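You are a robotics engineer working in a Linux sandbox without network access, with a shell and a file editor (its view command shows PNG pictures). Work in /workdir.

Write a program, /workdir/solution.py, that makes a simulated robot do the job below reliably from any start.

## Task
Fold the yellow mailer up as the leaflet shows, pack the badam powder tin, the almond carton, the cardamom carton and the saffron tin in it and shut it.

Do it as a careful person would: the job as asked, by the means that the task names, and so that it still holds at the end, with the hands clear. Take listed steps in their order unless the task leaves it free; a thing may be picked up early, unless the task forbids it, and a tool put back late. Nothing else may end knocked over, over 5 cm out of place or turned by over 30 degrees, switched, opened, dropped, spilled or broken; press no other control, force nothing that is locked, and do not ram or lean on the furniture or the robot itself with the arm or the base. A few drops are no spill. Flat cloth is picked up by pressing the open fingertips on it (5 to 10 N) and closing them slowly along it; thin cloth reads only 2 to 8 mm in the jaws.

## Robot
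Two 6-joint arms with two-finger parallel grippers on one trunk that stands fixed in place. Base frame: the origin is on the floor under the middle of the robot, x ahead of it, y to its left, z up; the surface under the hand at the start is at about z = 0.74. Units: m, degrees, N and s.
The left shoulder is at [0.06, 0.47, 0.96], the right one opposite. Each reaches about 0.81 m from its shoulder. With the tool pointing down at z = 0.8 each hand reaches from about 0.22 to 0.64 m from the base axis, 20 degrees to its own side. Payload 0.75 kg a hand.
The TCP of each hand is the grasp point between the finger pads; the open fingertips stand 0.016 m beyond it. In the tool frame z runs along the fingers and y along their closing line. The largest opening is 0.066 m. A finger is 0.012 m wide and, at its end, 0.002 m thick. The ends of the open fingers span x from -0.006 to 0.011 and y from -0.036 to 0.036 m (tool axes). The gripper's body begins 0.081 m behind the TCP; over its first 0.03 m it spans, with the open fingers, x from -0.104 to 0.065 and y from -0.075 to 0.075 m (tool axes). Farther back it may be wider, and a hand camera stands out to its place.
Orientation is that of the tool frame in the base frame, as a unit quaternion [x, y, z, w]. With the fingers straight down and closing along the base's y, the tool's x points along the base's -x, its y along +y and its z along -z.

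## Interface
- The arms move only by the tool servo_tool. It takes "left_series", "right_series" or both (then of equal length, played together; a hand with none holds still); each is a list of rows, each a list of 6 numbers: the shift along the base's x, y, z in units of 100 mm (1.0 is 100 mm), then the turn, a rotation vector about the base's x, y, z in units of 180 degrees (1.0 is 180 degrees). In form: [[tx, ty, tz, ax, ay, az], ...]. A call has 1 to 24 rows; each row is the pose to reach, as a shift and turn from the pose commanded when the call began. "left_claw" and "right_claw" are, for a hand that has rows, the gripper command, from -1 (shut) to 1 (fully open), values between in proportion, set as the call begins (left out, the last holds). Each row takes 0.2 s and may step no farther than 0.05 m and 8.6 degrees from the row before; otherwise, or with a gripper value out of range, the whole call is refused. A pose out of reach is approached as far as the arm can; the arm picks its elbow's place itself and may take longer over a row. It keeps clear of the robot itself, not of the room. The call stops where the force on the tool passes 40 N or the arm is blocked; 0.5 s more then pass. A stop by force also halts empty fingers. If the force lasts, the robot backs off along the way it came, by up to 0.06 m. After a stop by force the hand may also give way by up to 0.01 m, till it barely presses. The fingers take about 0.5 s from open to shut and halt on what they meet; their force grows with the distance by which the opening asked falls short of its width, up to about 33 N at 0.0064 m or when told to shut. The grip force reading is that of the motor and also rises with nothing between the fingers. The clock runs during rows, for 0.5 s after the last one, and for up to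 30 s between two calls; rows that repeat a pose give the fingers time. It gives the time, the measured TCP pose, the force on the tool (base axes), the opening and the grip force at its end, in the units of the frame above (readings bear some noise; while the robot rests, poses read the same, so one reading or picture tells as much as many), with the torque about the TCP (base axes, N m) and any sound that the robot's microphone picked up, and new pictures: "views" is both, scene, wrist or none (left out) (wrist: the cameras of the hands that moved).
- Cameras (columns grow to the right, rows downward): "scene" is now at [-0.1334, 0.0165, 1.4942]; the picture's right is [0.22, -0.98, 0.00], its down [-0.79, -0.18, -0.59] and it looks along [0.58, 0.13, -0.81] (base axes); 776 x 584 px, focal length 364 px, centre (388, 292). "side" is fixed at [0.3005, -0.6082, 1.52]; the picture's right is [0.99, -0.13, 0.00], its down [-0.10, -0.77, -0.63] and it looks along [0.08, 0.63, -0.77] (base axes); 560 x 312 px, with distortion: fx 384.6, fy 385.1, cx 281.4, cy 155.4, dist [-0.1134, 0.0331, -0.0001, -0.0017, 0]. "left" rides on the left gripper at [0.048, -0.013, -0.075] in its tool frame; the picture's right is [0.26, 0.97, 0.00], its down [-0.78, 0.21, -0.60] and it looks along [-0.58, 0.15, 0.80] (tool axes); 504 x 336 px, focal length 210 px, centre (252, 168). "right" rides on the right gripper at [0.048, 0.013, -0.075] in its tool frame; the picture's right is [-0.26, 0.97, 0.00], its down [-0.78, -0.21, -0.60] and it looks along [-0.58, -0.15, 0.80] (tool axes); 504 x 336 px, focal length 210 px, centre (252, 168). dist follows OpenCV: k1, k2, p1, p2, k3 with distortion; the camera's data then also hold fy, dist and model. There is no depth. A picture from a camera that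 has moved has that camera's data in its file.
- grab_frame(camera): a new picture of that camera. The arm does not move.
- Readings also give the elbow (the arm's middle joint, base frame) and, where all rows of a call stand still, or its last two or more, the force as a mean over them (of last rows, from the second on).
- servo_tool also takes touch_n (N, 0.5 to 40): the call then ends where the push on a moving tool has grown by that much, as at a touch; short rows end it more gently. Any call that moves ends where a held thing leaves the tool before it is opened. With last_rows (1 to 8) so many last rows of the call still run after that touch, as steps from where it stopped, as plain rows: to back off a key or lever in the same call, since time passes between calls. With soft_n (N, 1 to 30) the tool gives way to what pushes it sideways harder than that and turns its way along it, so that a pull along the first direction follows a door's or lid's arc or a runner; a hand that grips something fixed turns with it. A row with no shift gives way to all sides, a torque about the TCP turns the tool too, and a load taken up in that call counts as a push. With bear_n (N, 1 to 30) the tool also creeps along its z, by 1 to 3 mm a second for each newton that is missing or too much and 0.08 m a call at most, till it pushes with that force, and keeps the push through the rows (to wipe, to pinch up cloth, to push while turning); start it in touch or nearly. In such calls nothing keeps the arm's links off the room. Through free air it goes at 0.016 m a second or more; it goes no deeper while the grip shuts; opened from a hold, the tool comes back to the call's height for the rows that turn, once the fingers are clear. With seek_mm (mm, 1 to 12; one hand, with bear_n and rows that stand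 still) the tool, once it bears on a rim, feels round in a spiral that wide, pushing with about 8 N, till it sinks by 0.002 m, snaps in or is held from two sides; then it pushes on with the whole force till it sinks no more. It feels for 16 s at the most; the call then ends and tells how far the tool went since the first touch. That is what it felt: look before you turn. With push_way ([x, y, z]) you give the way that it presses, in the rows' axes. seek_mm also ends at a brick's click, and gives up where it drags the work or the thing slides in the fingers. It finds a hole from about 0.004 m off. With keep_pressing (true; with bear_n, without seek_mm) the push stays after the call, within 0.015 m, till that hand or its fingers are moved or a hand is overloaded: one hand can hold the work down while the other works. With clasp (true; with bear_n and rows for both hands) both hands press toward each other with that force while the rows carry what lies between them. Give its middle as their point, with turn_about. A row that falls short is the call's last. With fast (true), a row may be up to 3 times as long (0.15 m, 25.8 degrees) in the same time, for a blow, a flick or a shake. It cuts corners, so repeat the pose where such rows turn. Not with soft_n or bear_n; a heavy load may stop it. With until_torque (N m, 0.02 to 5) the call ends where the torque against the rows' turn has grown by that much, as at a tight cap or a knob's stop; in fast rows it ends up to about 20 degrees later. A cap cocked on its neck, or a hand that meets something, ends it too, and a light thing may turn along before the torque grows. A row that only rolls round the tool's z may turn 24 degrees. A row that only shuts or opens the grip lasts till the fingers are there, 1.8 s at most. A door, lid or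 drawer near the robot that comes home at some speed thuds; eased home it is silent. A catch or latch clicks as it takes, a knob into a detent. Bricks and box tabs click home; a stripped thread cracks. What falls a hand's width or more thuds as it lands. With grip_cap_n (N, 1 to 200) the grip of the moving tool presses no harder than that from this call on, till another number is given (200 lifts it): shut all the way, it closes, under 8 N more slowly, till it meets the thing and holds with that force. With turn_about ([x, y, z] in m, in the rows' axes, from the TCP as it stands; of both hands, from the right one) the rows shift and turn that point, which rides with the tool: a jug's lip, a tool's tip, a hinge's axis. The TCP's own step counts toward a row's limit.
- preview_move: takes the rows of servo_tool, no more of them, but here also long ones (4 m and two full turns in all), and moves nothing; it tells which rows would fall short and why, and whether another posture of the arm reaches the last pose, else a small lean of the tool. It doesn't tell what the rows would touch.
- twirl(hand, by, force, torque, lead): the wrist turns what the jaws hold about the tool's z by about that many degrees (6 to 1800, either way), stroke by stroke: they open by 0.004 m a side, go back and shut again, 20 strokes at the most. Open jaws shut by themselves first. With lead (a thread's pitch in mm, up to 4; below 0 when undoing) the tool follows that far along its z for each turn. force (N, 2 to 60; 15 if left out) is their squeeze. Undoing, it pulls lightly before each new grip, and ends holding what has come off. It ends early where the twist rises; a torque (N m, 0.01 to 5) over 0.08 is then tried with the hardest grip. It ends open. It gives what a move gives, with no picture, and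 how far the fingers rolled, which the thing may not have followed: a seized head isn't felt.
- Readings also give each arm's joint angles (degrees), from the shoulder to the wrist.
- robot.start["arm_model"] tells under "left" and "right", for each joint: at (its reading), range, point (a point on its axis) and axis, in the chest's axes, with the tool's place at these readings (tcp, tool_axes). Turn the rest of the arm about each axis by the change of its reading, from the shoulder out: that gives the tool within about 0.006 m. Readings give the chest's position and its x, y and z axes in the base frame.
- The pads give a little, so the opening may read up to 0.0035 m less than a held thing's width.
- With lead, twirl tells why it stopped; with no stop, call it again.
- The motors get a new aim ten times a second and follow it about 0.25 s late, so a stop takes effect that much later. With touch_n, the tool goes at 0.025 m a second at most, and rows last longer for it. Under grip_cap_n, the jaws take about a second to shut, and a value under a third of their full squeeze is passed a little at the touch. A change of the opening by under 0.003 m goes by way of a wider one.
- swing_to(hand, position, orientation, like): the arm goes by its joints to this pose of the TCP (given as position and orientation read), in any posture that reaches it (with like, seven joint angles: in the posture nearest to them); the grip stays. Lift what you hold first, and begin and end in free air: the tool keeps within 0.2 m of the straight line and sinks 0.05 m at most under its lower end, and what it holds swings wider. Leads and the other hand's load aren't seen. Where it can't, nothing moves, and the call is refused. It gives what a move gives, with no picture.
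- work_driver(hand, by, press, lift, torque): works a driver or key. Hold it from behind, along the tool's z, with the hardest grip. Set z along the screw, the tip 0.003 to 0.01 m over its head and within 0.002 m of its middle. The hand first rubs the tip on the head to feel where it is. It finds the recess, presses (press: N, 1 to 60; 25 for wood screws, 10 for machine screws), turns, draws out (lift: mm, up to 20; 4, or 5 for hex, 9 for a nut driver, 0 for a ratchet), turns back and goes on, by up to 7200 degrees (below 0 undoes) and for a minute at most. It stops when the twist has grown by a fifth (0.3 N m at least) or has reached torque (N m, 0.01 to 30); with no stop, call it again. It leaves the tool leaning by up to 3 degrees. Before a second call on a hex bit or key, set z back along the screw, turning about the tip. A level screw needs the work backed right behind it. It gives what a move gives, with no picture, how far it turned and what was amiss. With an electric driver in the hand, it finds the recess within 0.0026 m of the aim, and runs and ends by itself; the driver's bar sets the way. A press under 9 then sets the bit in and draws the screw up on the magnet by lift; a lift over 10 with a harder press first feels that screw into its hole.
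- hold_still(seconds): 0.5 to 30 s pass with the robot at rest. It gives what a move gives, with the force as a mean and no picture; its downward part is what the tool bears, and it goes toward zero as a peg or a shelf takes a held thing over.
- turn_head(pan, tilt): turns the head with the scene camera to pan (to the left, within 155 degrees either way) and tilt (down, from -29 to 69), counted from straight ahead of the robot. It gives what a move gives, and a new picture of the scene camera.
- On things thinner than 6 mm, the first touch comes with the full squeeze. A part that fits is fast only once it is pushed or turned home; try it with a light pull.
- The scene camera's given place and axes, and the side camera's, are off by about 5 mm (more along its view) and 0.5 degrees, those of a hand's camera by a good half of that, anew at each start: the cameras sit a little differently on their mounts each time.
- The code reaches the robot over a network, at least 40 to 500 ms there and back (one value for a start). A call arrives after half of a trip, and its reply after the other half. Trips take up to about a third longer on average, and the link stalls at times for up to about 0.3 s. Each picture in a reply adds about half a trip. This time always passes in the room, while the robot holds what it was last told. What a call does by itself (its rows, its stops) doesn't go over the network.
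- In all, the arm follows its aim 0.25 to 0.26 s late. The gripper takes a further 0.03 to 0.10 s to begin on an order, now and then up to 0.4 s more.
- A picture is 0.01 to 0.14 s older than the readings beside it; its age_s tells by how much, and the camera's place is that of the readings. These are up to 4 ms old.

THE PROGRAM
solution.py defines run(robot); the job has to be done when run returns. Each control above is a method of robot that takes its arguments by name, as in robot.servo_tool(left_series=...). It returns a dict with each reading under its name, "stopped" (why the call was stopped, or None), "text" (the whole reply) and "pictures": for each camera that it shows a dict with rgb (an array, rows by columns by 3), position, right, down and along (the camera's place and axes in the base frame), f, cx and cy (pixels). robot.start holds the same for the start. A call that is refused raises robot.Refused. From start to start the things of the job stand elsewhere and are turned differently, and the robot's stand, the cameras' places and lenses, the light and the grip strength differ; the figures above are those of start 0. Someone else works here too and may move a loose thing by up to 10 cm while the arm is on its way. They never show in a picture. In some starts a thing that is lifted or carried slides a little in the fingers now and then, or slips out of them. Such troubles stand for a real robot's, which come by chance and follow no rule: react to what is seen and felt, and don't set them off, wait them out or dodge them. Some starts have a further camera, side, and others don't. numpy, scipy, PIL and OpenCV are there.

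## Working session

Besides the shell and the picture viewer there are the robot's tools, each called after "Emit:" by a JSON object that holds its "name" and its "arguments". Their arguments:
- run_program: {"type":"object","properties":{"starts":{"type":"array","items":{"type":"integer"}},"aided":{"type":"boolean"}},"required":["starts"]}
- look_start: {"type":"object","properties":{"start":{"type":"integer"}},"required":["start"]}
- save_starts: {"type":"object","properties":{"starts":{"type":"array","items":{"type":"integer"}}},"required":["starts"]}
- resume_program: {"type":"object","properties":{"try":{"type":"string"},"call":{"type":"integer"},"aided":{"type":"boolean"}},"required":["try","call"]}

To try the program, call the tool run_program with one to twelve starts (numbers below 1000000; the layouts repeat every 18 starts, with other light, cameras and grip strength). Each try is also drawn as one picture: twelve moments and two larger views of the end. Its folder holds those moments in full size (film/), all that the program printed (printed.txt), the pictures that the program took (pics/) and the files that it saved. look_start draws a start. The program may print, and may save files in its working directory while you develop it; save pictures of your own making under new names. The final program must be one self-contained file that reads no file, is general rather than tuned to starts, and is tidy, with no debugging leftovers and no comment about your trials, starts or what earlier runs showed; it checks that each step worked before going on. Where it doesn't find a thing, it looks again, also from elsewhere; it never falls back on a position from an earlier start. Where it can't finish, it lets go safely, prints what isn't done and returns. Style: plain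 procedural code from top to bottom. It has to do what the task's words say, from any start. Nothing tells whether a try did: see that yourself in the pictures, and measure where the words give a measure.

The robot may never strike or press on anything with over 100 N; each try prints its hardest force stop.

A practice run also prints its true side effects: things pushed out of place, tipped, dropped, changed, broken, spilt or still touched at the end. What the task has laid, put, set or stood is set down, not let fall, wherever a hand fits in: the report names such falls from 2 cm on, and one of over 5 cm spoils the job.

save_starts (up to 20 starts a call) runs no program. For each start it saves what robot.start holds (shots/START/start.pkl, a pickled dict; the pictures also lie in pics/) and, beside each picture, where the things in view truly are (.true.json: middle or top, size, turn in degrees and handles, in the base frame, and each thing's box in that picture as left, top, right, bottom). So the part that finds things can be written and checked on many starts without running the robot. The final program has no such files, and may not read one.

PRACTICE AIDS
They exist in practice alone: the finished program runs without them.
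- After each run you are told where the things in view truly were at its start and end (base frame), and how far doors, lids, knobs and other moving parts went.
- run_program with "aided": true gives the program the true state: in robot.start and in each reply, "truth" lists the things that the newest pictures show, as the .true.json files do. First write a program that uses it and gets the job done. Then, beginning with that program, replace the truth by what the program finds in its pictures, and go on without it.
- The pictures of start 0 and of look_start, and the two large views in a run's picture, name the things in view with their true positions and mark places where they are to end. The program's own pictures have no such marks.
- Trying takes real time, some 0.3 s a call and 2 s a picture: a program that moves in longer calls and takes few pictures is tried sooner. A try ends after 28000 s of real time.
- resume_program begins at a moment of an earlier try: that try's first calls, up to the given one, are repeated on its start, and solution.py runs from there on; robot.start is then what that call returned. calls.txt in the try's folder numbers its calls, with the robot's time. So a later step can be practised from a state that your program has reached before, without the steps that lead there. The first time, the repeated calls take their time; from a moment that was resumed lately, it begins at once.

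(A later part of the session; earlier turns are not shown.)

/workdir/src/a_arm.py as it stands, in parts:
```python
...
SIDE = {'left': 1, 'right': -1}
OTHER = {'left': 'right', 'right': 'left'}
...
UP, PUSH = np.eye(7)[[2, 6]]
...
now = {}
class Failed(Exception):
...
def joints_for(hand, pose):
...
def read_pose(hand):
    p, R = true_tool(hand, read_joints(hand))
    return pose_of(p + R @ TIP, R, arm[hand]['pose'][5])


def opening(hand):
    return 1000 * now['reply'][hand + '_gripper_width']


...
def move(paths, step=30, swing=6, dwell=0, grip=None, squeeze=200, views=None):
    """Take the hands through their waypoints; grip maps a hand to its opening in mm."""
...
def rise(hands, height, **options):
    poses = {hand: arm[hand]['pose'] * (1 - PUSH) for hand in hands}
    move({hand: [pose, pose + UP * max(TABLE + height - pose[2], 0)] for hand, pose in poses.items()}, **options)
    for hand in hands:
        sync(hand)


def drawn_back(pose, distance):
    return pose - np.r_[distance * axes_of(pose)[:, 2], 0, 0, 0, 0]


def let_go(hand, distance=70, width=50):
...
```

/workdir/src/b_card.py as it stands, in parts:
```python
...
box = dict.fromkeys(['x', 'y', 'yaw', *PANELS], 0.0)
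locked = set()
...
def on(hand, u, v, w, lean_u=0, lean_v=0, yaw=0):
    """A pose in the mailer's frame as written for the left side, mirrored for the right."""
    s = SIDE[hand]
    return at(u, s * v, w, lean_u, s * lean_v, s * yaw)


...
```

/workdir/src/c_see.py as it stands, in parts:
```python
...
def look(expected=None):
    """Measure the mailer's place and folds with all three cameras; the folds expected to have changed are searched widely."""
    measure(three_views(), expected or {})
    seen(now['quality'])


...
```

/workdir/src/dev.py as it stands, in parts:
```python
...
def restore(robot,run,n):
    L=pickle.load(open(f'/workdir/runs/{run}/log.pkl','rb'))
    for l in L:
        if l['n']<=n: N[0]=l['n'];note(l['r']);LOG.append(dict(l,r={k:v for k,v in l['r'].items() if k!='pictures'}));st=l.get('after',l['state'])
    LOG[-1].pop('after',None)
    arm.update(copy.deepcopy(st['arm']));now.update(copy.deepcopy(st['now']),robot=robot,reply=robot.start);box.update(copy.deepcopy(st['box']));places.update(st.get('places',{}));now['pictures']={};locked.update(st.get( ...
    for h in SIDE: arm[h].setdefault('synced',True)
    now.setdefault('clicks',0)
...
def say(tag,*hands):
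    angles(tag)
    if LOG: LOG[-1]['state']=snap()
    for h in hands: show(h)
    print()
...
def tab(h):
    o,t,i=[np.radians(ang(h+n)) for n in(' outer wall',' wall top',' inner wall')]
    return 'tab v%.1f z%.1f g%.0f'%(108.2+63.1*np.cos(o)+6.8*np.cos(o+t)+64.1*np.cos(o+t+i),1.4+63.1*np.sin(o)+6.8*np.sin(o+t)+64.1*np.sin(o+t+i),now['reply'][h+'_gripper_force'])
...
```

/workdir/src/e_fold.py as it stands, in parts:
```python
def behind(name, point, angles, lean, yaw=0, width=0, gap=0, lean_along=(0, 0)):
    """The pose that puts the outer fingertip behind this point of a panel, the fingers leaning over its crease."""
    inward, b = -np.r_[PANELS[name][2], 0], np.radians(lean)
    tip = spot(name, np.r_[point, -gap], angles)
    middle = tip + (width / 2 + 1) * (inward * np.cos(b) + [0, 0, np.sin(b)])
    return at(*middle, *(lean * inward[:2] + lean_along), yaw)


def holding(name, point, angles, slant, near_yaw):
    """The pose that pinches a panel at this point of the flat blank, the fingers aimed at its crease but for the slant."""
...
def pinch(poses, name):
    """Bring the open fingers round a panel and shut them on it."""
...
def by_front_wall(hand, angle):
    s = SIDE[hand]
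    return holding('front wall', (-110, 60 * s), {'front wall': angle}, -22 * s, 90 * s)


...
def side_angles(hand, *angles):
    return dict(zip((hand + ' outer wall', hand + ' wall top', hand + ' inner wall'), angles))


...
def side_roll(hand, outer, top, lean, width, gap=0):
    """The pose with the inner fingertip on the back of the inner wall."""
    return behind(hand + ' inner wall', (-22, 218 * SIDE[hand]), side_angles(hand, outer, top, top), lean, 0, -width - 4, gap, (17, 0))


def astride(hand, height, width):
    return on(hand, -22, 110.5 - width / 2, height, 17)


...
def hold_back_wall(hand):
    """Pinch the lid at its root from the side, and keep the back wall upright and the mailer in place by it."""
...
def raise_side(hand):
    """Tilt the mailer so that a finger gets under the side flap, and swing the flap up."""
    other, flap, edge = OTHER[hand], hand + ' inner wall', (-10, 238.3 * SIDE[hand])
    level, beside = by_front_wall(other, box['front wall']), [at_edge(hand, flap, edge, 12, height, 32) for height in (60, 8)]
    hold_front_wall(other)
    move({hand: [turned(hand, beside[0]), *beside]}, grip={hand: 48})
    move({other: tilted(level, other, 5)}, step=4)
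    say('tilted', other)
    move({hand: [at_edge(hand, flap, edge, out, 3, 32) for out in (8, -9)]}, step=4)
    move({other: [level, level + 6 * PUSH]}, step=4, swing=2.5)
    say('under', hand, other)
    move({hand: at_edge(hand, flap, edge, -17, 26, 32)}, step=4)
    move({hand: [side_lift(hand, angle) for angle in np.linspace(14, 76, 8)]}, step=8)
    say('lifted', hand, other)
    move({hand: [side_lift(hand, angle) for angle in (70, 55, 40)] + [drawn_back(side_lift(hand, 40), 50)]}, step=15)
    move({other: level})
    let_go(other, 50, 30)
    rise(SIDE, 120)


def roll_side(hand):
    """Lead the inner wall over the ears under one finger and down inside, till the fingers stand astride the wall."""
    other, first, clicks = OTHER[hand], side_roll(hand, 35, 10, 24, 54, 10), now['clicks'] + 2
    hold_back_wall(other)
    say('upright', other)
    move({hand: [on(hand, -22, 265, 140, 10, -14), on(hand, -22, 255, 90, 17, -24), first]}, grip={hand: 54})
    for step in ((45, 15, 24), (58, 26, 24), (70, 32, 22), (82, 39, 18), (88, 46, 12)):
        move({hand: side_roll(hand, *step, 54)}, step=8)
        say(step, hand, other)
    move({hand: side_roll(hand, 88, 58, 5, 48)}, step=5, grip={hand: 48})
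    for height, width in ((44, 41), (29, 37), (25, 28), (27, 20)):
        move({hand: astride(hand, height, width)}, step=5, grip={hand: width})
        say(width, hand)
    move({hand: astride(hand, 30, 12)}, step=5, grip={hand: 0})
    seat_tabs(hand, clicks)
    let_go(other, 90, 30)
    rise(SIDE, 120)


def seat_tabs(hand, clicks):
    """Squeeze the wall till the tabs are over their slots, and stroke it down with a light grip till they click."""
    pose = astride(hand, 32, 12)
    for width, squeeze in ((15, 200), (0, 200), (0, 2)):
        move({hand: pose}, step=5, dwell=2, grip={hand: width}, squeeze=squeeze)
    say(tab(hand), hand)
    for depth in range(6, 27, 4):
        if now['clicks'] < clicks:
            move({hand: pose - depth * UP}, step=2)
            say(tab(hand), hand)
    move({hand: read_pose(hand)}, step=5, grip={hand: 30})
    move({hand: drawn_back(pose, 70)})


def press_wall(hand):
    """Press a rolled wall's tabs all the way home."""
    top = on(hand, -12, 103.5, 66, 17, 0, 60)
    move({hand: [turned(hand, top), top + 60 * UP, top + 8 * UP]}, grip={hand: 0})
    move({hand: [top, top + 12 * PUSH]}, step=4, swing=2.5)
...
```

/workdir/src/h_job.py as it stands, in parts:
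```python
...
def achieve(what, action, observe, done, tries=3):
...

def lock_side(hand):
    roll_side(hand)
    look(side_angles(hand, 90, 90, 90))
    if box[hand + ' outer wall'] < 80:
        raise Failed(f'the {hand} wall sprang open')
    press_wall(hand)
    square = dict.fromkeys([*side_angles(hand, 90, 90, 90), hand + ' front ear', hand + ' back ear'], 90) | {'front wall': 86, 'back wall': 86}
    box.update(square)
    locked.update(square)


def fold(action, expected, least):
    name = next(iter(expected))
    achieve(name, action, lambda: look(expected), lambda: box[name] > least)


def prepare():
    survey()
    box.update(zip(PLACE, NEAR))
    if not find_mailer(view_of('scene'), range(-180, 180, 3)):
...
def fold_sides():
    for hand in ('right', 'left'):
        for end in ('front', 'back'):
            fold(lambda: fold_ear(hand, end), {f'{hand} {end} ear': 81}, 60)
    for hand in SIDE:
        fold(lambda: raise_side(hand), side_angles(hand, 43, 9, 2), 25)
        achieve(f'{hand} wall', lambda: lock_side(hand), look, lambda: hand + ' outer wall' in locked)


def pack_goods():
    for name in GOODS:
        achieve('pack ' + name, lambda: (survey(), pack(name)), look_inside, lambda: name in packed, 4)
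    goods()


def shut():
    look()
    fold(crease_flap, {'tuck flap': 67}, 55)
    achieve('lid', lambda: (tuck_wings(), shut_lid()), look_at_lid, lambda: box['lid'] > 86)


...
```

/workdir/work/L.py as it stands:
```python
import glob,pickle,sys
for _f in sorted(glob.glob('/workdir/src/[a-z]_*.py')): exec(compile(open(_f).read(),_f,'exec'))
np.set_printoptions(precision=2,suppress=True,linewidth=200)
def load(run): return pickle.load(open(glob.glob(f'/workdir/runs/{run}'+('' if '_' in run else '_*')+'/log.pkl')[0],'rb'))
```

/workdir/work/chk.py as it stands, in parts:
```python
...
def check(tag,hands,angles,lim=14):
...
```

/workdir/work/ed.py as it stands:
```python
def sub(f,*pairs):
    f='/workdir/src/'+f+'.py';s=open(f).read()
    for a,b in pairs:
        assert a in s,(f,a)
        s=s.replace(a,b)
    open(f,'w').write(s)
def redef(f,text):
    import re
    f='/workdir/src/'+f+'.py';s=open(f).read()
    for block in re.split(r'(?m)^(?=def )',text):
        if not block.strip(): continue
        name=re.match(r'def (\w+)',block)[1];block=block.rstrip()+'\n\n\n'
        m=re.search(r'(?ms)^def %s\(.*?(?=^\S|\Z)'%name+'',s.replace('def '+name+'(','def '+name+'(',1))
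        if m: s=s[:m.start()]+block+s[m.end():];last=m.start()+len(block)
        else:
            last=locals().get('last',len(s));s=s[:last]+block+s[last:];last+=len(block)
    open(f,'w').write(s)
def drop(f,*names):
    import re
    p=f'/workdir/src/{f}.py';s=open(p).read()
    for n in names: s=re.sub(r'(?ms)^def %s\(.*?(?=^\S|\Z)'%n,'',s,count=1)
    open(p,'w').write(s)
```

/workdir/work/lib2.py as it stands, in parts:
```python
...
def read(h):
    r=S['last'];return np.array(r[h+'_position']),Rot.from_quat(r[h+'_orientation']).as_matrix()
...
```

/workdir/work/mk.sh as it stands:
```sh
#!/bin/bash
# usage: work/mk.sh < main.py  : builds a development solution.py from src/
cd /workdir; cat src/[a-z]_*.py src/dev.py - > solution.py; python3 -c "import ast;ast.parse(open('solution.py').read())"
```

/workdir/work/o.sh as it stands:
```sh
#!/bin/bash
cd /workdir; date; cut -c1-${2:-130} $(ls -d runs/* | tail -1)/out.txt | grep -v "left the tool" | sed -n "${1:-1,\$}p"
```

```bash
cd /workdir && cat work/tabs.py; python3 work/tabs.py 078 left 263 274; echo; python3 work/tabs.py 071_start10 right 322 334; echo; python3 work/tabs.py 071_start3 right 272 284
```

```text
exec(open('work/L.py').read())
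def tabs(run,h,lo,hi):
    L=load(run);T={}
    for l in L:
        for t in l['r'].get('truth') or []: T[t['name'].replace('yellow mailer ','')]=t
        if lo<=l['n']<=hi and h+'_position' in l['r']:
            o,t,i=[T[h+n]['now'] for n in(' outer wall',' wall top',' inner wall')];r=np.radians
            print(run,l['n'],'o%.1f t%.1f i%.1f sum%.1f'%(o,t,i,o+t+i),'v%.1f z%.1f'%(108.2+63.1*np.cos(r(o))+6.8*np.cos(r(o+t))+64.1*np.cos(r(o+t+i)),1.4+63.1*np.sin(r(o))+6.8*np.sin(r(o+t))+64.1*np.sin(r(o+t+i))),'w%.1f g%.0f'%(1000*l['r'][h+'_gripper_width'],l['r'][h+'_gripper_force']),'fw%.0f bw%.0f'%(T['front wall']['now'],T['back wall']['now']),'e%.0f %.0f'%(T[h+' front ear']['now'],T[h+' back ear']['now']),l['r'].get('heard',''))
if __name__=='__main__': tabs(sys.argv[1],sys.argv[2],int(sys.argv[3]),int(sys.argv[4]))
078 263 o90.4 t74.2 i10.3 sum174.9 v37.4 z72.0 w53.2 g0 fw88 bw88 e90 90 
078 264 o90.4 t97.7 i10.0 sum198.1 v40.1 z43.6 w48.4 g0 fw87 bw88 e90 90 
078 265 o89.5 t98.8 i20.2 sum208.5 v45.7 z32.9 w41.6 g1 fw87 bw88 e90 90 
078 266 o90.2 t99.3 i38.9 sum228.4 v58.7 z15.4 w37.6 g2 fw87 bw88 e90 90 
078 267 o90.4 t99.4 i53.8 sum243.6 v72.6 z5.9 w28.5 g1 fw87 bw88 e90 90 
078 268 o89.5 t98.3 i62.1 sum249.9 v80.0 z3.4 w22.6 g9 fw87 bw88 e90 90 
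078 269 o89.0 t85.0 i81.1 sum255.1 v86.1 z3.3 w17.8 g17 fw87 bw88 e90 90 
078 270 o89.0 t84.7 i81.6 sum255.3 v86.3 z3.2 w17.9 g12 fw87 bw88 e90 90 
078 271 o89.0 t81.1 i87.0 sum257.1 v88.3 z3.2 w16.2 g22 fw87 bw88 e90 90 
078 272 o89.0 t80.7 i87.5 sum257.2 v88.4 z3.2 w16.9 g3 fw87 bw88 e90 90 
078 273 o89.0 t80.7 i87.5 sum257.2 v88.4 z3.2 w17.4 g3 fw87 bw88 e90 90 
078 274 o89.0 t80.7 i87.5 sum257.2 v88.4 z3.2 w17.9 g3 fw87 bw88 e90 90 

071_start10 322 o90.4 t72.8 i10.0 sum173.2 v37.6 z74.1 w53.9 g0 fw85 bw84 e90 90 
071_start10 323 o90.4 t88.6 i17.5 sum196.5 v39.5 z46.4 w47.5 g0 fw85 bw84 e90 90 
071_start10 324 o90.5 t94.4 i23.7 sum208.6 v44.6 z33.2 w40.7 g0 fw85 bw84 e93 93 
071_start10 325 o89.8 t97.7 i41.6 sum229.1 v59.7 z15.2 w37.1 g2 fw85 bw84 e91 92 
071_start10 326 o90.3 t98.3 i55.6 sum244.2 v73.2 z5.8 w28.6 g1 fw85 bw84 e92 92 
071_start10 327 o90.1 t98.4 i55.2 sum243.7 v73.0 z6.0 w28.6 g1 fw85 bw84 e90 90 
071_start10 328 o89.1 t97.5 i63.7 sum250.3 v80.8 z3.4 w22.0 g8 fw85 bw84 e90 90 
071_start10 329 o89.9 t70.6 i109.5 sum270.0 v101.9 z2.7 w8.4 g25 fw85 bw84 e90 90 
071_start10 330 o89.9 t69.3 i109.4 sum268.6 v100.4 z2.8 w15.4 g0 fw85 bw84 e90 90 
071_start10 331 o90.0 t69.7 i110.3 sum270.0 v101.8 z2.8 w7.9 g33 fw85 bw84 e90 90 
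071_start10 332 o90.0 t69.7 i110.3 sum270.0 v101.8 z2.8 w9.0 g4 fw85 bw84 e90 90 
071_start10 333 o89.7 t80.8 i99.6 sum270.1 v101.9 z1.5 w9.5 g4 fw85 bw84 e90 90 click, click
071_start10 334 o89.6 t80.6 i98.6 sum268.8 v100.6 z1.6 w30.3 g0 fw85 bw84 e90 90 

071_start3 272 o90.4 t73.0 i10.2 sum173.6 v37.5 z73.6 w54.0 g0 fw86 bw85 e90 90 
071_start3 273 o90.4 t93.5 i12.4 sum196.3 v39.5 z46.0 w47.9 g0 fw86 bw85 e90 90 
071_start3 274 o89.9 t95.9 i22.6 sum208.4 v45.2 z33.3 w40.8 g0 fw86 bw85 e91 91 
071_start3 275 o89.6 t97.8 i42.9 sum230.3 v61.0 z14.3 w36.9 g1 fw86 bw85 e90 90 
071_start3 276 o90.4 t98.5 i53.0 sum241.9 v70.8 z6.9 w28.3 g2 fw86 bw85 e91 91 
071_start3 277 o89.1 t97.4 i63.8 sum250.3 v80.8 z3.4 w21.0 g4 fw86 bw85 e90 90 
071_start3 278 o88.9 t85.0 i81.1 sum255.0 v86.1 z3.3 w17.6 g21 fw86 bw85 e90 90 
071_start3 279 o89.0 t82.5 i84.8 sum256.3 v87.4 z3.2 w16.8 g9 fw86 bw85 e90 90 
071_start3 280 o90.0 t70.2 i109.9 sum270.1 v101.9 z2.7 w8.3 g27 fw86 bw85 e90 90 
071_start3 281 o89.9 t70.2 i109.9 sum270.0 v101.9 z2.7 w9.3 g4 fw86 bw85 e90 90 
071_start3 282 o89.7 t80.7 i99.6 sum270.0 v101.8 z1.5 w9.9 g3 fw86 bw85 e90 90 click, click
071_start3 283 o89.6 t80.7 i98.6 sum268.9 v100.7 z1.6 w29.6 g0 fw86 bw85 e90 90 
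071_start3 284 o89.6 t80.7 i98.6 sum268.9 v100.7 z1.6 w29.6 g0 fw86 bw85 e90 90 
```

```bash
cd /workdir
cat > work/e.py <<'E'
exec(open('work/ed.py').read())
redef('e_fold','''
def roll_side(hand):
    """Lead the inner wall over the ears under one finger and down inside, till the fingers stand astride the wall."""
    if box[hand + ' wall top'] + box[hand + ' inner wall'] < 90:
        steps = ((35, 10, 24, 54, 10), (45, 15, 24, 54), (58, 26, 24, 54), (70, 32, 22, 54), (82, 39, 18, 54), (88, 46, 12, 54))
        path, width = [side_roll(hand, *step) for step in steps], 54
    else:
        wall, steps = hand + ' outer wall', ((35, 45), (50, 42), (70, 30), (88, 16))
        path, width = [behind(wall, (-22, 160 * SIDE[hand]), {wall: angle}, lean, 0, 62, 0, (17, 0)) for angle, lean in steps], 62
    move({hand: [on(hand, -22, 265, 140, 10, -14), on(hand, -22, 255, 90, 17, -24), path[0]]}, grip={hand: width})
    move({hand: path}, step=8)
    say('level', hand)
    move({hand: side_roll(hand, 88, 58, 5, 48)}, step=5, grip={hand: 48})
    for height, width in ((44, 41), (29, 37), (19, 34), (14, 28)):
        move({hand: astride(hand, height, width)}, step=5, grip={hand: width})
        say(width, hand)


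def seat_tabs(hand, clicks):
    """Squeeze the wall till the tabs are over their slots, and stroke it down with a light grip till they click."""
    for attempt in range(4):
        move({hand: astride(hand, 15, 12)}, step=5, dwell=3, grip={hand: 0})
        say(tab(hand), hand)
        if opening(hand) < 11:
            break
        move({hand: astride(hand, 13, opening(hand))}, grip={hand: opening(hand) + 6})
    pose = astride(hand, 32, 12)
    for width, squeeze in ((15, 200), (0, 200), (0, 2)):
        move({hand: pose}, step=5, dwell=2, grip={hand: width}, squeeze=squeeze)
    say(tab(hand), hand)
    for depth in range(6, 27, 4):
        if now['clicks'] < clicks:
            move({hand: pose - depth * UP}, step=2)
            say(tab(hand), hand)
    move({hand: read_pose(hand)}, step=5, grip={hand: 30})
    move({hand: drawn_back(pose, 70)})
''')
sub('e_fold',("""    move({other: level})
    let_go(other, 50, 30)
""","""    move({other: by_front_wall(other, 91) + 6 * PUSH}, step=3, swing=2.5)
    say('upright', other)
    let_go(other, 50, 30)
"""),("""    for width, squeeze in ((15, 200), (0, 200), (0, 2)):
        move({hand: pose}, step=5, dwell=2, grip={hand: width}, squeeze=squeeze)
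""","""    move({hand: astride(hand, 15, 12)}, grip={hand: 15})
    move({hand: pose}, step=5)
    for squeeze in (200, 2):
        move({hand: pose}, dwell=2, grip={hand: 0}, squeeze=squeeze)
"""))
redef('h_job','''
def lock_side(hand):
    """Roll a side wall in till both its tabs have clicked and it stands by itself."""
    def roll():
        hold_back_wall(OTHER[hand])
        roll_side(hand)
        seat_tabs(hand, clicks)
        let_go(OTHER[hand], 90, 30)
        rise(SIDE, 120)
        look(square)
        if box[hand + ' outer wall'] > 80:
            press_wall(hand)

    square, clicks = side_angles(hand, 90, 90, 90), now['clicks'] + 2
    achieve(f'{hand} wall', roll, look, lambda: now['clicks'] >= clicks and box[hand + ' outer wall'] > 80)
    square.update({hand + ' front ear': 90, hand + ' back ear': 90, 'front wall': 87, 'back wall': 86})
    box.update(square)
    locked.update(square)
''')
sub('h_job',("""        fold(lambda: raise_side(hand), side_angles(hand, 43, 9, 2), 25)
        achieve(f'{hand} wall', lambda: lock_side(hand), look, lambda: hand + ' outer wall' in locked)
""","""        fold(lambda: raise_side(hand), side_angles(hand, 43, 9, 2) | {'front wall': 87}, 25)
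        lock_side(hand)
"""))
E
python3 work/e.py && work/mk.sh <<'E' && grep -c "def roll()" solution.py
def main(robot):
    restore(robot,'077_start110',252)
    lock_side('left')
    fold(lambda: raise_side('right'), side_angles('right', 43, 9, 2) | {'front wall': 87}, 25)
    hold_back_wall('left');roll_side('right')
    move({'right':astride('right',90,50)},step=8,grip={'right':50});let_go('left',90,30);rise(SIDE,120);look(side_angles('right',90,90,90))
    lock_side('right')
E
```

```text
1
```

Emit:
{"name": "resume_program", "arguments": {"try": "077_start110", "call": 252, "aided": true}}

```text
start 110: the program ran to its end; ended at 1082 s after 128 calls; force stops 3, the hardest at 50 N; side effects: none; picture: runs/079_start110/film.png
truly, at the start (base frame, m): yellow mailer middle [0.313, 0.024, 0.741], turned -116.0 degrees; badam powder tin middle [0.323, 0.341, 0.753], turned 56.0 degrees; yellow mailer inside top [0.316, 0.023, 0.743], turned -116.0 degrees; almond carton middle [0.505, 0.246, 0.75], turned -76.0 degrees; cardamom carton middle [0.485, -0.278, 0.749], turned -93.0 degrees; saffron tin middle [0.407, -0.273, 0.748], turned -165.0 degrees; yellow mailer right lid wing middle [0.437, -0.17, 0.741], turned to 0.0 degrees (shut 90.0, open 0.0); yellow mailer right back ear middle [0.341, -0.139, 0.741], turned to 0.0 degrees (shut 90.0, open 0.0); yellow mailer left wall top middle [0.389, 0.182, 0.741], turned to 0.0 degrees (shut 90.0, open 0.0); yellow mailer left outer wall middle [0.374, 0.15, 0.741], turned to 0.0 degrees (shut 90.0, open 0.0); yellow mailer left inner wall middle [0.404, 0.213, 0.741], turned to 0.0 degrees (shut 90.0, open 0.0); yellow mailer left front ear middle [0.285, 0.188, 0.741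], turned to -0.0 degrees (shut 90.0, open 0.0); yellow mailer left back ear middle [0.459, 0.103, 0.741], turned to 0.0 degrees (shut 90.0, open 0.0); yellow mailer lid middle [0.488, -0.061, 0.741], turned to -0.0 degrees (shut 90.0, open 0.0); yellow mailer back wall middle [0.401, -0.019, 0.741], turned to -0.0 degrees (shut 90.0, open 0.0); yellow mailer right outer wall middle [0.252, -0.102, 0.741], turned to 0.0 degrees (shut 90.0, open 0.0)
truly, at the end (base frame, m): yellow mailer middle [0.434, 0.023, 0.741], turned -91.0 degrees; badam powder tin middle [0.323, 0.341, 0.753], turned 56.0 degrees; yellow mailer inside top [0.438, 0.023, 0.743], turned -91.0 degrees; almond carton middle [0.507, 0.294, 0.75], turned 2.0 degrees; cardamom carton middle [0.502, -0.289, 0.749], turned -92.0 degrees; saffron tin middle [0.356, -0.274, 0.748], turned -165.0 degrees; yellow mailer right inner wall middle [0.432, -0.103, 0.821], turned to 20.3 degrees (shut 90.0, open 0.0); yellow mailer left lid wing middle [0.504, 0.142, 0.871], turned to 0.2 degrees (shut 90.0, open 0.0); yellow mailer right wall top middle [0.431, -0.124, 0.794], turned to 57.8 degrees (shut 90.0, open 0.0); yellow mailer right lid wing middle [0.501, -0.099, 0.871], turned to -0.2 degrees (shut 90.0, open 0.0); yellow mailer left wall top middle [0.435, 0.128, 0.804], turned to 94.7 degrees (shut 90.0, open 0.0); yellow mailer right outer wall middle [0.432, -0.105, 0.766], turned to 51.3 degrees (shut 90.0, open 0.0); yellow mailer left outer wall middle [0.435, 0.131, 0.773], turned to 89.6 degrees (shut 90.0, open 0.0); yellow mailer left front ear middle [0.398, 0.129, 0.772], turned to 89.6 degrees (shut 90.0, open 0.0); yellow mailer left inner wall middle [0.435, 0.124, 0.773], turned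 to 84.6 degrees (shut 90.0, open 0.0); yellow mailer right front ear middle [0.395, -0.083, 0.772], turned to 86.4 degrees (shut 90.0, open 0.0)
truly, parts that move: yellow mailer right lid wing turns from 90 (shut) to 0 (open) degrees: 0 at the start, -1.2 to 0 on the way, -0.2 at the end; yellow mailer right back ear turns from 90 (shut) to 0 (open) degrees: 0 at the start, 0 to 111.7 on the way, 86.1 at the end; yellow mailer left wall top turns from 90 (shut) to 0 (open) degrees: 0 at the start, 0 to 99.3 on the way, 94.7 at the end; yellow mailer left outer wall turns from 90 (shut) to 0 (open) degrees: 0 at the start, 0 to 90.4 on the way, 89.6 at the end; yellow mailer left inner wall turns from 90 (shut) to 0 (open) degrees: 0 at the start, 0 to 109.3 on the way, 84.6 at the end; yellow mailer left front ear turns from 90 (shut) to 0 (open) degrees: -0 at the start, -0 to 90 on the way, 89.6 at the end; yellow mailer left back ear turns from 90 (shut) to 0 (open) degrees: 0 at the start, 0 to 90 on the way, 89.6 at the end; yellow mailer lid turns from 90 (shut) to 0 (open) degrees: -0 at the start, -0 to 3 on the way, 0.9 at the end
```

```bash
cd /workdir && work/o.sh 1,90 170
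```

```text
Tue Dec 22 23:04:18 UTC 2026
MARK 252 left wall
256 lid bw:75 fw:88 lbe:78 lfe:84 low:44 lwt:8 rbe:77 rfe:83 x:434 y:6 | r off 1 -1 0 F17 w2.2 
259 level bw:87 lbe:90 lfe:90 liw:10 low:90 lwt:73 l:2 | l off 3 0 3 F15 w53.3 
261 41 fw:87 liw:21 low:89 lwt:98 | l off 3 0 5 F16 w41.7 
262 37 liw:39 | l off 3 -1 5 F8 w37.5 
263 34 liw:54 | l off 3 0 2 F7 w32.2 
264 28 liw:62 | l off 1 -1 0 F4 w28.1 
265 tab v101.9 z2.6 g16 liw:109 lwt:71 | l off 1 0 1 F9 w8.5 
267 heard click, click
269 tab v101.8 z1.5 g2 liw:99 lwt:81 z:2 | l off 0 2 0 F6 w9.6 
277 LOOK q0.83 e[0.2 0.3 0.5] lfe 82/90,lwt 90/81,liw 90/98; z:0 
280 tab v100.6 z-0.1 g16 liw:84 lwt:95 | l off 1 -1 -1 F25 w0.2 
283 LOOK q0.82 e[-0.6 -0.1  0.3] lfe 80/90,lbe 94/90,lwt 90/95,liw 90/84; x:432 y:9 
MARK 283 right outer wall
287 front wall  | l off 1 -1 0 F8 w2.7 
289 tilted row:-2 y:12 z:18 tilt:4 | l off 0 0 -2 F16 w2.7 
291 under row:4 rwt:2 z:1 tilt:0 | r off 1 1 0 F10 w48.0 | l off 0 1 -1 F21 w2.7 
294 lifted rfe:90 riw:13 row:90 rwt:30 | r off 2 -3 1 F17 w48.7 | l off 1 1 -1 F17 w2.7 
296 upright fw:89 riw:1 row:42 rwt:12 | l off -1 1 -1 F20 w2.7 
302 LOOK q0.69 e[-0.3  0.9  0.1] lwt 90/95,liw 90/84,riw 7/1; rfe:86 x:436 y:10 
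305 lid bw:86 | l off 1 -2 0 F10 w2.0 
308 level rbe:90 rfe:90 riw:10 row:90 rwt:73 x:434 y:12 | r off 2 -1 1 F16 w53.6 
310 41 riw:19 rwt:100 | r off 2 2 4 F16 w40.8 
311 37 riw:39 | r off 2 3 4 F9 w37.5 
312 34 riw:52 | r off 0 2 2 F6 w34.6 
313 28 riw:60 | r off 0 3 3 F11 w27.7 
320 LOOK q0.69 e[-0.3  0.4  0.1] lwt 90/95,liw 90/84,rfe 74/86,rwt 39/57,riw 49/28; rbe:84 rfe:86 riw:28 row:51 rwt:57 
MARK 320 right wall
323 lid tilt:2 | l off 0 -2 1 F9 w2.0 
326 level rbe:88 rfe:88 riw:24 row:74 rwt:84 x:432 yaw:2 tilt:0 | r off 1 3 8 F21 w54.1 
328 41 rbe:109 riw:13 row:88 rwt:89 | r off 2 11 23 F28 w41.3 
329 STOP stopped in row 4 (right hand): the force on the tool passed its limit at 44 N (the reading
329 stopped in row 4 (right hand): the force on the tool passed its limit  rbe:112 rfe:90 riw:11 row:90 
340 LOOK q0.66 e[ 0.  1. -0.] lwt 90/95,liw 90/85,rwt 39/57,riw 42/20; rbe:86 rfe:86 riw:20 row:51 rwt:57 y:18 yaw:0 
MARK 340 right wall
343 lid bw:88 l:0 z:3 tilt:3 | l off 1 0 0 F13 w2.2 
346 level rbe:89 rfe:89 row:78 rwt:79 z:0 tilt:0 | r off 2 3 8 F18 w54.0 
348 41 riw:18 row:90 rwt:98 | r off 2 9 22 F29 w41.5 
349 STOP stopped in row 4 (right hand): the force on the tool passed its limit at 49 N (the reading
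349 stopped in row 4 (right hand): the force on the tool passed its limit  rwt:91 
360 LOOK q0.67 e[-0.1  0.9  0.1] lwt 90/95,liw 90/85,rfe 74/86,rwt 39/58,riw 42/20; rbe:86 rfe:86 riw:20 row:51 rwt:58 y:20 
MARK 360 right wall
363 lid x:434 z:3 tilt:2 | l off 1 0 0 F14 w1.8 
366 level rbe:89 rfe:89 row:79 rwt:74 z:0 tilt:0 | r off 1 3 8 F19 w54.0 
368 41 row:90 rwt:95 | r off 2 9 22 F32 w42.1 
369 STOP stopped in row 4 (right hand): the force on the tool passed its limit at 50 N (the reading
369 stopped in row 4 (right hand): the force on the tool passed its limit  row:86 rwt:90 
380 LOOK q0.66 e[-0.1  0.5 -0.1] lwt 90/95,liw 90/85,rwt 39/58,riw 42/20; rbe:86 rfe:86 row:51 rwt:58 y:23 
ERR right wall
```

```bash
cd /workdir
cat > work/e.py <<'E'
exec(open('work/ed.py').read())
redef('e_fold','''
def roll_side(hand):
    """Push the wall up with the outer finger while the inner one leads the inner wall over the ears and down inside."""
    path = [on(hand, -22, v, w, 17, -lean) for v, w, lean in ((265, 140, 14), (255, 85, 30), (225, 66, 38), (155, 68, 50), (124, 66, 52), (102, 65, 38), (84, 56, 26))]
    move({hand: path[:3]}, grip={hand: 62})
    move({hand: path[3:]}, step=8, swing=4)
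    say('level', hand)
    move({hand: on(hand, -22, 86.5, 45, 17, -5)}, step=5, grip={hand: 50})
    say('over', hand)
    if now.pop('abort', 0): raise Failed('test')
    for height, width in ((43, 42), (29, 37), (19, 34), (14, 28)):
        move({hand: astride(hand, height, width)}, step=5, grip={hand: width})
        say(width, hand)
''')
drop('e_fold','side_roll')
E
python3 work/e.py && work/mk.sh <<'E' && grep -c "abort" solution.py
def main(robot):
    restore(robot,'078_start110',286)
    lock_side('left')
    fold(lambda: raise_side('right'), side_angles('right', 43, 9, 2) | {'front wall': 87}, 25)
    now['abort']=1
    lock_side('right')
    pack_goods();shut()
E
cat > work/q.py <<'E'
exec(open('work/L.py').read());exec(open('work/chk.py').read())
A={'front wall':88,'back wall':88}
for x in (420,452):
  for y in (-15,15):
    box.update(x=x,y=y,yaw=0)
    for v,w,l in ((265, 140, 14), (255, 85, 30), (225, 66, 38), (155, 68, 50), (124, 66, 52), (102, 65, 38), (84, 56, 26)):
        check(f'{x} {y} {v}',{'left':(on('left',-22,v,w,17,-l),62),'right':(holding('lid',(142,-84),A,-75,90),3)},A)
E
python3 work/q.py | sed 's/r.fing-lid:0 r.fing-rlw:1//' | awk 'NF>3'
```

```text
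2
420 -15 265  r.rail-rlw:14 r.cam-rbe:8
420 -15 255  r.rail-rlw:14 r.cam-rbe:8
420 -15 225  r.rail-rlw:14 r.cam-rbe:8
420 -15 155  r.rail-rlw:14 r.cam-rbe:8
420 -15 124  r.rail-rlw:14 r.cam-rbe:8
420 -15 102 l:r378 q[ 90.  16. -43.]  r.rail-rlw:14 r.cam-rbe:8
420 -15 84 l:r416 q[17. 16. 32.]  r.rail-rlw:14 r.cam-rbe:8
420 15 265  r.rail-rlw:14 r.cam-rbe:8
420 15 255  r.rail-rlw:14 r.cam-rbe:8
420 15 225  r.rail-rlw:14 r.cam-rbe:8
420 15 155  r.rail-rlw:14 r.cam-rbe:8
420 15 124  r.rail-rlw:14 r.cam-rbe:8
420 15 102  r.rail-rlw:14 r.cam-rbe:8
420 15 84 l:r395 q[26. 14. 21.]  r.rail-rlw:14 r.cam-rbe:8
452 -15 265  r.rail-rlw:14 r.cam-rbe:8
452 -15 255  r.rail-rlw:14 r.cam-rbe:8
452 -15 225  r.rail-rlw:14 r.cam-rbe:8
452 -15 155  r.rail-rlw:14 r.cam-rbe:8
452 -15 124  r.rail-rlw:14 r.cam-rbe:8
452 -15 102  r.rail-rlw:14 r.cam-rbe:8
452 -15 84  r.rail-rlw:14 r.cam-rbe:8
452 15 265  r.rail-rlw:14 r.cam-rbe:8
452 15 255  r.rail-rlw:14 r.cam-rbe:8
452 15 225  r.rail-rlw:14 r.cam-rbe:8
452 15 155  r.rail-rlw:14 r.cam-rbe:8
452 15 124  r.rail-rlw:14 r.cam-rbe:8
452 15 102  r.rail-rlw:14 r.cam-rbe:8
452 15 84 l:r418 q[27. 18. 18.]  r.rail-rlw:14 r.cam-rbe:8
```

```bash
cd /workdir && cat > work/q.py <<'E'
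exec(open('work/L.py').read());exec(open('work/chk.py').read())
for u,a in ((-22,17),(-34,9)):
  for x in (420,435,452):
   for y in (-15,15):
    box.update(x=x,y=y,yaw=0)
    P=[on('left',u,v,w,a,-l) for v,w,l in ((265, 140, 14), (255, 85, 30), (225, 66, 38), (155, 68, 50), (124, 66, 52), (102, 65, 38), (84, 56, 26))]+[on('left',-22,86.5,45,17,-5)]
    print(a,x,y,[round(min(joints_for('left',p)[4] for p in np.linspace(A,B,9))) for A,B in zip(P,P[1:])])
E
python3 work/q.py
```

```text
17 420 -15 [21, 22, 26, 35, 16, 12, 16]
17 420 15 [24, 24, 29, 38, 18, 13, 14]
17 435 -15 [22, 23, 27, 35, 17, 14, 17]
17 435 15 [25, 25, 29, 38, 19, 14, 16]
17 452 -15 [24, 24, 27, 35, 18, 16, 19]
17 452 15 [26, 26, 30, 37, 20, 16, 18]
9 420 -15 [30, 30, 31, 37, 23, 22, 25]
9 420 15 [32, 32, 34, 40, 25, 23, 24]
9 435 -15 [32, 31, 32, 38, 25, 24, 27]
9 435 15 [34, 33, 35, 40, 26, 24, 26]
9 452 -15 [33, 33, 33, 38, 26, 26, 29]
9 452 15 [35, 35, 36, 40, 28, 26, 28]
```

```bash
cd /workdir && sed -i 's/on(hand, -22, v, w, 17, -lean)/on(hand, -32, v, w, 10, -lean)/; s/on(hand, -22, 86.5, 45, 17, -5)/on(hand, -25, 86.5, 45, 15, -5)/' src/e_fold.py && work/mk.sh <<'E' && grep -c "32, v, w" solution.py
def main(robot):
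    restore(robot,'078_start110',286)
    lock_side('left')
    fold(lambda: raise_side('right'), side_angles('right', 43, 9, 2) | {'front wall': 87}, 25)
    now['abort']=1
    lock_side('right')
    pack_goods();shut()
E
```

```text
1
```

Emit:
{"name": "resume_program", "arguments": {"try": "078_start110", "call": 286, "aided": true}}

```text
start 110: the program ran to its end; ended at 1470 s after 245 calls; force stops 0; side effects: none; picture: runs/080_start110/film.png
truly, at the start (base frame, m): yellow mailer middle [0.313, 0.024, 0.741], turned -116.0 degrees; badam powder tin middle [0.323, 0.341, 0.753], turned 56.0 degrees; yellow mailer inside top [0.316, 0.023, 0.743], turned -116.0 degrees; almond carton middle [0.505, 0.246, 0.75], turned -76.0 degrees; cardamom carton middle [0.485, -0.278, 0.749], turned -93.0 degrees; saffron tin middle [0.407, -0.273, 0.748], turned -165.0 degrees; yellow mailer right lid wing middle [0.437, -0.17, 0.741], turned to 0.0 degrees (shut 90.0, open 0.0); yellow mailer right back ear middle [0.341, -0.139, 0.741], turned to 0.0 degrees (shut 90.0, open 0.0); yellow mailer left wall top middle [0.389, 0.182, 0.741], turned to 0.0 degrees (shut 90.0, open 0.0); yellow mailer left outer wall middle [0.374, 0.15, 0.741], turned to 0.0 degrees (shut 90.0, open 0.0); yellow mailer left inner wall middle [0.404, 0.213, 0.741], turned to 0.0 degrees (shut 90.0, open 0.0); yellow mailer left front ear middle [0.285, 0.188, 0.741], turned to -0.0 degrees (shut 90.0, open 0.0); yellow mailer left back ear middle [0.459, 0.103, 0.741], turned to 0.0 degrees (shut 90.0, open 0.0); yellow mailer lid middle [0.488, -0.061, 0.741], turned to -0.0 degrees (shut 90.0, open 0.0); yellow mailer back wall middle [0.401, -0.019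, 0.741], turned to -0.0 degrees (shut 90.0, open 0.0); yellow mailer right outer wall middle [0.252, -0.102, 0.741], turned to 0.0 degrees (shut 90.0, open 0.0)
truly, at the end (base frame, m): yellow mailer middle [0.423, 0.011, 0.741], turned -90.0 degrees; badam powder tin middle [0.448, 0.008, 0.756], turned -94.0 degrees; almond carton middle [0.427, 0.077, 0.753], turned -4.0 degrees; cardamom carton middle [0.428, -0.055, 0.752], turned 179.0 degrees; saffron tin middle [0.393, 0.006, 0.751], turned -104.0 degrees; yellow mailer left wall top middle [0.423, 0.116, 0.804], turned to 93.2 degrees (shut 90.0, open 0.0); yellow mailer right wall top middle [0.423, -0.095, 0.804], turned to 93.7 degrees (shut 90.0, open 0.0); yellow mailer left outer wall middle [0.423, 0.119, 0.773], turned to 89.6 degrees (shut 90.0, open 0.0); yellow mailer left front ear middle [0.384, 0.116, 0.774], turned to 89.5 degrees (shut 90.0, open 0.0); yellow mailer right outer wall middle [0.423, -0.098, 0.773], turned to 89.6 degrees (shut 90.0, open 0.0); yellow mailer left lid wing middle [0.423, 0.108, 0.779], turned to 88.9 degrees (shut 90.0, open 0.0); yellow mailer left inner wall middle [0.423, 0.112, 0.773], turned to 86.2 degrees (shut 90.0, open 0.0); yellow mailer right lid wing middle [0.423, -0.087, 0.779], turned to 88.9 degrees (shut 90.0, open 0.0); yellow mailer right inner wall middle [0.423, -0.091, 0.773], turned to 85.8 degrees (shut 90.0, open 0.0); yellow mailer left back ear middle [0.459, 0.116, 0.771], turned to 89.6 degrees (shut 90.0, open 0.0); yellow mailer right back ear middle [0.459, -0.094, 0.771], turned to 89.6 degrees (shut 90.0, open 0.0)
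truly, parts that move: yellow mailer right lid wing turns from 90 (shut) to 0 (open) degrees: 0 at the start, -1.2 to 91.9 on the way, 88.9 at the end; yellow mailer right back ear turns from 90 (shut) to 0 (open) degrees: 0 at the start, 0 to 90.1 on the way, 89.6 at the end; yellow mailer left wall top turns from 90 (shut) to 0 (open) degrees: 0 at the start, 0 to 99.4 on the way, 93.2 at the end; yellow mailer left outer wall turns from 90 (shut) to 0 (open) degrees: 0 at the start, 0 to 90.4 on the way, 89.6 at the end; yellow mailer left inner wall turns from 90 (shut) to 0 (open) degrees: 0 at the start, 0 to 109.1 on the way, 86.2 at the end; yellow mailer left front ear turns from 90 (shut) to 0 (open) degrees: -0 at the start, -0 to 90.2 on the way, 89.5 at the end; yellow mailer left back ear turns from 90 (shut) to 0 (open) degrees: 0 at the start, 0 to 90 on the way, 89.6 at the end; yellow mailer lid turns from 90 (shut) to 0 (open) degrees: -0 at the start, -0.5 to 90.9 on the way, 90.8 at the end
```

```bash
cd /workdir && work/o.sh 1,140 150
```

```text
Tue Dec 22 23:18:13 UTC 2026
MARK 286 left wall
289 lid bw:84 fw:87 lbe:82 lfe:84 liw:51 low:49 lwt:56 l:2 rbe:77 rfe:83 x:428 y:9 | r off 1 1 1 F11 w1.9 
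292 level bw:88 lbe:89 lfe:89 low:85 | l off 1 1 0 F13 w62.2 
293 over liw:57 lwt:66 | l off -2 1 0 F15 w50.6 
294 42 liw:62 low:88 lwt:71 | l off -1 1 0 F15 w40.5 
295 37 liw:70 lwt:78 | l off 0 1 -1 F6 w37.4 
296 34 liw:74 lwt:82 | l off 0 1 1 F5 w33.6 
297 28 liw:77 lwt:85 | l off 0 -1 1 F4 w27.8 
298 tab v101.9 z2.6 g22 liw:109 low:90 lwt:71 | l off -1 -1 -1 F20 w8.4 
302 tab v101.8 z1.6 g3 liw:100 lwt:80 | l off -1 1 0 F10 w9.4 
303 heard click, click
303 tab v101.4 z1.5 g3  | l off 0 0 3 F7 w9.4 
311 LOOK q0.84 e[0.5 0.2 0.2] lfe 81/90,lwt 91/81,liw 91/99,rfe -6/82; liw:99 x:425 
314 tab v101.5 z-0.1 g17 liw:86 lwt:95 | l off 0 0 -1 F27 w0.1 
317 LOOK q0.84 e[0.4 0.3 0.2] lbe 26/90,liw 91/85,rfe -5/82;  
MARK 317 right outer wall
321 front wall  | l off -1 0 0 F10 w2.5 
323 tilted x:423 y:11 z:17 tilt:5 | l off -1 0 -1 F16 w2.5 
325 under row:3 rwt:2 x:426 z:1 tilt:0 | r off 1 -1 -1 F11 w48.0 | l off 0 0 0 F21 w2.5 
328 lifted rbe:90 rfe:90 riw:13 row:90 rwt:35 | r off 4 -5 -2 F17 w48.7 | l off 0 0 0 F16 w2.5 
330 upright riw:1 row:43 rwt:14 | l off -1 0 0 F20 w2.5 
336 LOOK q0.70 e[-0.9  0.7 -0.1] liw 90/85,rfe 23/84,rwt 9/14,riw 6/1; fw:88 rfe:84 x:428 y:9 yaw:2 
MARK 336 right wall
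339 lid bw:86 | l off 0 0 -1 F14 w2.3 
342 level rfe:90 riw:10 row:90 rwt:74 x:426 | r off 2 0 1 F14 w62.2 
343 over riw:13 rwt:99 | r off -1 2 2 F15 w49.9 
343 test  
352 LOOK q0.62 e[-0.5  0.8 -0.1] liw 90/85,rwt 9/56,riw -23/1; rbe:88 rfe:86 riw:1 row:50 rwt:56 x:423 y:15 
MARK 352 right wall
355 lid  | l off 0 -1 0 F7 w2.0 
358 level rfe:90 riw:4 row:90 rwt:81 | r off 1 0 0 F14 w64.0 
359 over riw:13 rwt:99 | r off 0 3 2 F15 w50.1 
360 42 rbe:90 riw:21 | r off -1 4 2 F17 w42.3 
361 37 riw:39 y:17 | r off 1 3 4 F8 w37.3 
362 34 riw:52 | r off 2 2 2 F7 w34.3 
364 28 riw:60 | r off 1 3 2 F11 w27.8 
365 tab v89.9 z3.2 g17 riw:91 rwt:78 y:15 | r off 1 4 2 F12 w17.6 
367 tab v102.0 z2.6 g22 riw:109 rwt:71 | r off -1 1 -3 F21 w8.1 
371 tab v101.8 z2.6 g2 x:421 | r off -2 -1 -2 F3 w9.0 
372 heard click, click
372 tab v101.8 z1.6 g3 riw:100 rwt:80 | r off -1 -1 0 F7 w9.7 
382 LOOK q0.67 e[0.1 0.9 0.3] liw 90/86,rfe 18/90,rwt 90/80,riw 90/99;  
385 tab v101.9 z-0.1 g16 riw:85 rwt:95 z:4 tilt:2 | r off 1 -1 -2 F30 w0.2 
388 LOOK q0.68 e[0.1 1.1 0.3] rfe 19/90,rbe 100/90,rwt 90/95,riw 90/85; x:418 y:12 z:1 tilt:0 
MARK 388 pack almond carton
392 almo [-1.6  0.2 -0.3] c0.46 0.55 0.86 t0.22
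393 almo [-1.6  0.2 -0.3] c0.32 0.43 0.65 t0.19
395 picked  | l off 2 1 -1 F8 w44.8 
401 set  | l off 0 1 0 F6 w44.8 
408 LOOK q0.64 e[-0.1  0.8  0.3] liw 90/86,rwt 90/95,riw 90/85; yaw:0 
409 almo [-2.1  0.6 -0.3] c0.60 0.79 1.03 t0.32
409 card None c-0.08 0.02 0.80 t0.16
409 bada None c0.02 0.04 0.84 t-0.07
409 saff None c-0.17 -0.00 0.80 t0.13
MARK 409 pack cardamom carton
414 card [ 1.8  1.2 -0.3] c0.68 0.77 0.86 t0.22
415 card [1.8 1.2 1.7] c0.54 0.64 0.79 t0.19
417 picked  | r off 1 1 0 F12 w38.6 
425 set  | r off 0 -1 -1 F5 w38.6 
432 LOOK q0.66 e[0.  0.7 0.3] liw 90/86,rwt 90/95,riw 90/85;  
433 almo [-2.3  0.1 -0.3] c0.59 0.74 1.03 t0.32
433 card [-0.   2.1  1.7] c0.73 0.84 0.94 t0.23
433 bada None c-0.02 0.10 0.78 t-0.14
433 saff None c-0.14 -0.01 0.89 t0.13
MARK 433 pack badam powder tin
438 bada [-1.4 -1.7 -0. ] c1.07 1.08 1.12 t0.24
439 bada None c-0.00 0.00 0.02 t0.01
439 the badam powder tin is gone  
448 LOOK q0.65 e[0.1 0.6 0.4] liw 90/86,rwt 90/95,riw 90/85;  
449 almo [-2.2  0.1 -0.3] c0.58 0.73 1.05 t0.31
449 card [0.1 2.1 1.7] c0.79 0.87 0.92 t0.23
449 bada None c-0.03 0.07 0.81 t-0.13
449 saff None c-0.13 -0.01 0.90 t0.13
MARK 449 pack badam powder tin
453 bada [-1.4 -1.1 -0. ] c0.90 0.93 1.07 t0.23
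454 bada [-1.4 -1.1 -0. ] c0.85 0.90 0.94 t0.23
456 picked  | l off -3 0 1 F8 w54.4 
463 set  | l off 0 -1 3 F8 w54.3 
467 LOOK q0.66 e[-0.1  0.8  0.3] liw 90/86,riw 90/86;  
468 almo [-2.  -0.6 -0.3] c0.64 0.77 1.07 t0.32
468 card [ 0.7  1.9 -2.3] c0.84 0.90 0.92 t0.25
468 bada [ 0.6 -0.2 -0. ] c0.32 0.40 0.74 t0.14
468 saff None c-0.11 -0.02 0.94 t0.13
MARK 468 pack saffron tin
473 saff [ 0.9  0.1 -0. ] c0.99 1.07 1.12 t0.44
474 saff [ 0.9  0.1 -0. ] c0.88 0.96 1.04 t0.43
476 picked  | r off 0 -1 0 F5 w36.3 
482 set  | r off 0 0 -1 F7 w36.2 
486 LOOK q0.67 e[-0.1  0.7  0.4] liw 90/86,riw 90/86;  
487 almo [-2.  -0.7 -0.3] c0.58 0.84 1.10 t0.31
487 card [ 0.7  1.8 -2.3] c0.74 0.86 0.97 t0.24
487 bada [ 0.6 -0.3 -0. ] c0.33 0.42 0.74 t0.14
487 saff [ 4.6  2.  -0. ] c-0.00 0.20 0.71 t0.16
alm [ 5. 71. 13.] y-4 t0 car [  4. -59.  12.] y-2 t0 bad [25.  3. 16.] y86 t0 saf [-30.   2.  11.] y75 t0
488 LOOK q0.66 e[-0.   0.8  0.3] liw 90/86,riw 90/86;  
MARK 488 tuck flap
494 tuck flap l:-0 y:10 | l off 1 -1 1 F16 w2.2 
496 folded tf:119 | l off -4 -1 0 F12 w2.2 | r off 1 2 -2 F20 w0.0 
501 rest tf:66 
503 LOOK q0.69 e[-0.1  0.4 -0. ] liw 90/86,rwt 90/95,riw 90/84;  
MARK 503 lid
506 lid wing y:8 | l off -1 0 -3 F14 w1.9 | r off 1 0 -1 F14 w2.1 
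509 swung llw:90 rlw:91 | l off 0 -1 1 F8 w1.9 | r off -1 0 0 F13 w2.1 
513 on lid llw:86 l:38 tf:73 | l off 3 -1 4 F13 w58.8 
515 off l:41 rlw:87 | l off 1 0 -1 F9 w58.6 
518 held  | r off 0 0 -2 F26 w0.2 
519 (48, 85, 38) llw:88 l:47 rlw:89 tf:87 | l off -1 1 -3 F18 w58.2 
520 (53, 110, 40) l:57 tf:106 | l off -5 0 -6 F9 w58.5 
521 (62, 116, 40) l:67 x:422 | l off -6 0 -6 F9 w58.6 
522 (73, 112, 38) l:76 tf:99 x:424 y:10 | l off -3 2 -5 F16 w58.4 
523 (81, 94, 19) fw:85 l:82 tf:95 | l off 1 2 -5 F15 w58.5 
524 (87, 60, 9) l:87 tf:92 | l off 4 3 -4 F15 w57.9 
525 up  
527 down l:91 tf:89 | l off 1 1 -2 F24 w0.0 
lid [91, 91, 91, 91]
531 LOOK q0.00 e[-1.3  0.7  0.2] riw 90/86;  
```

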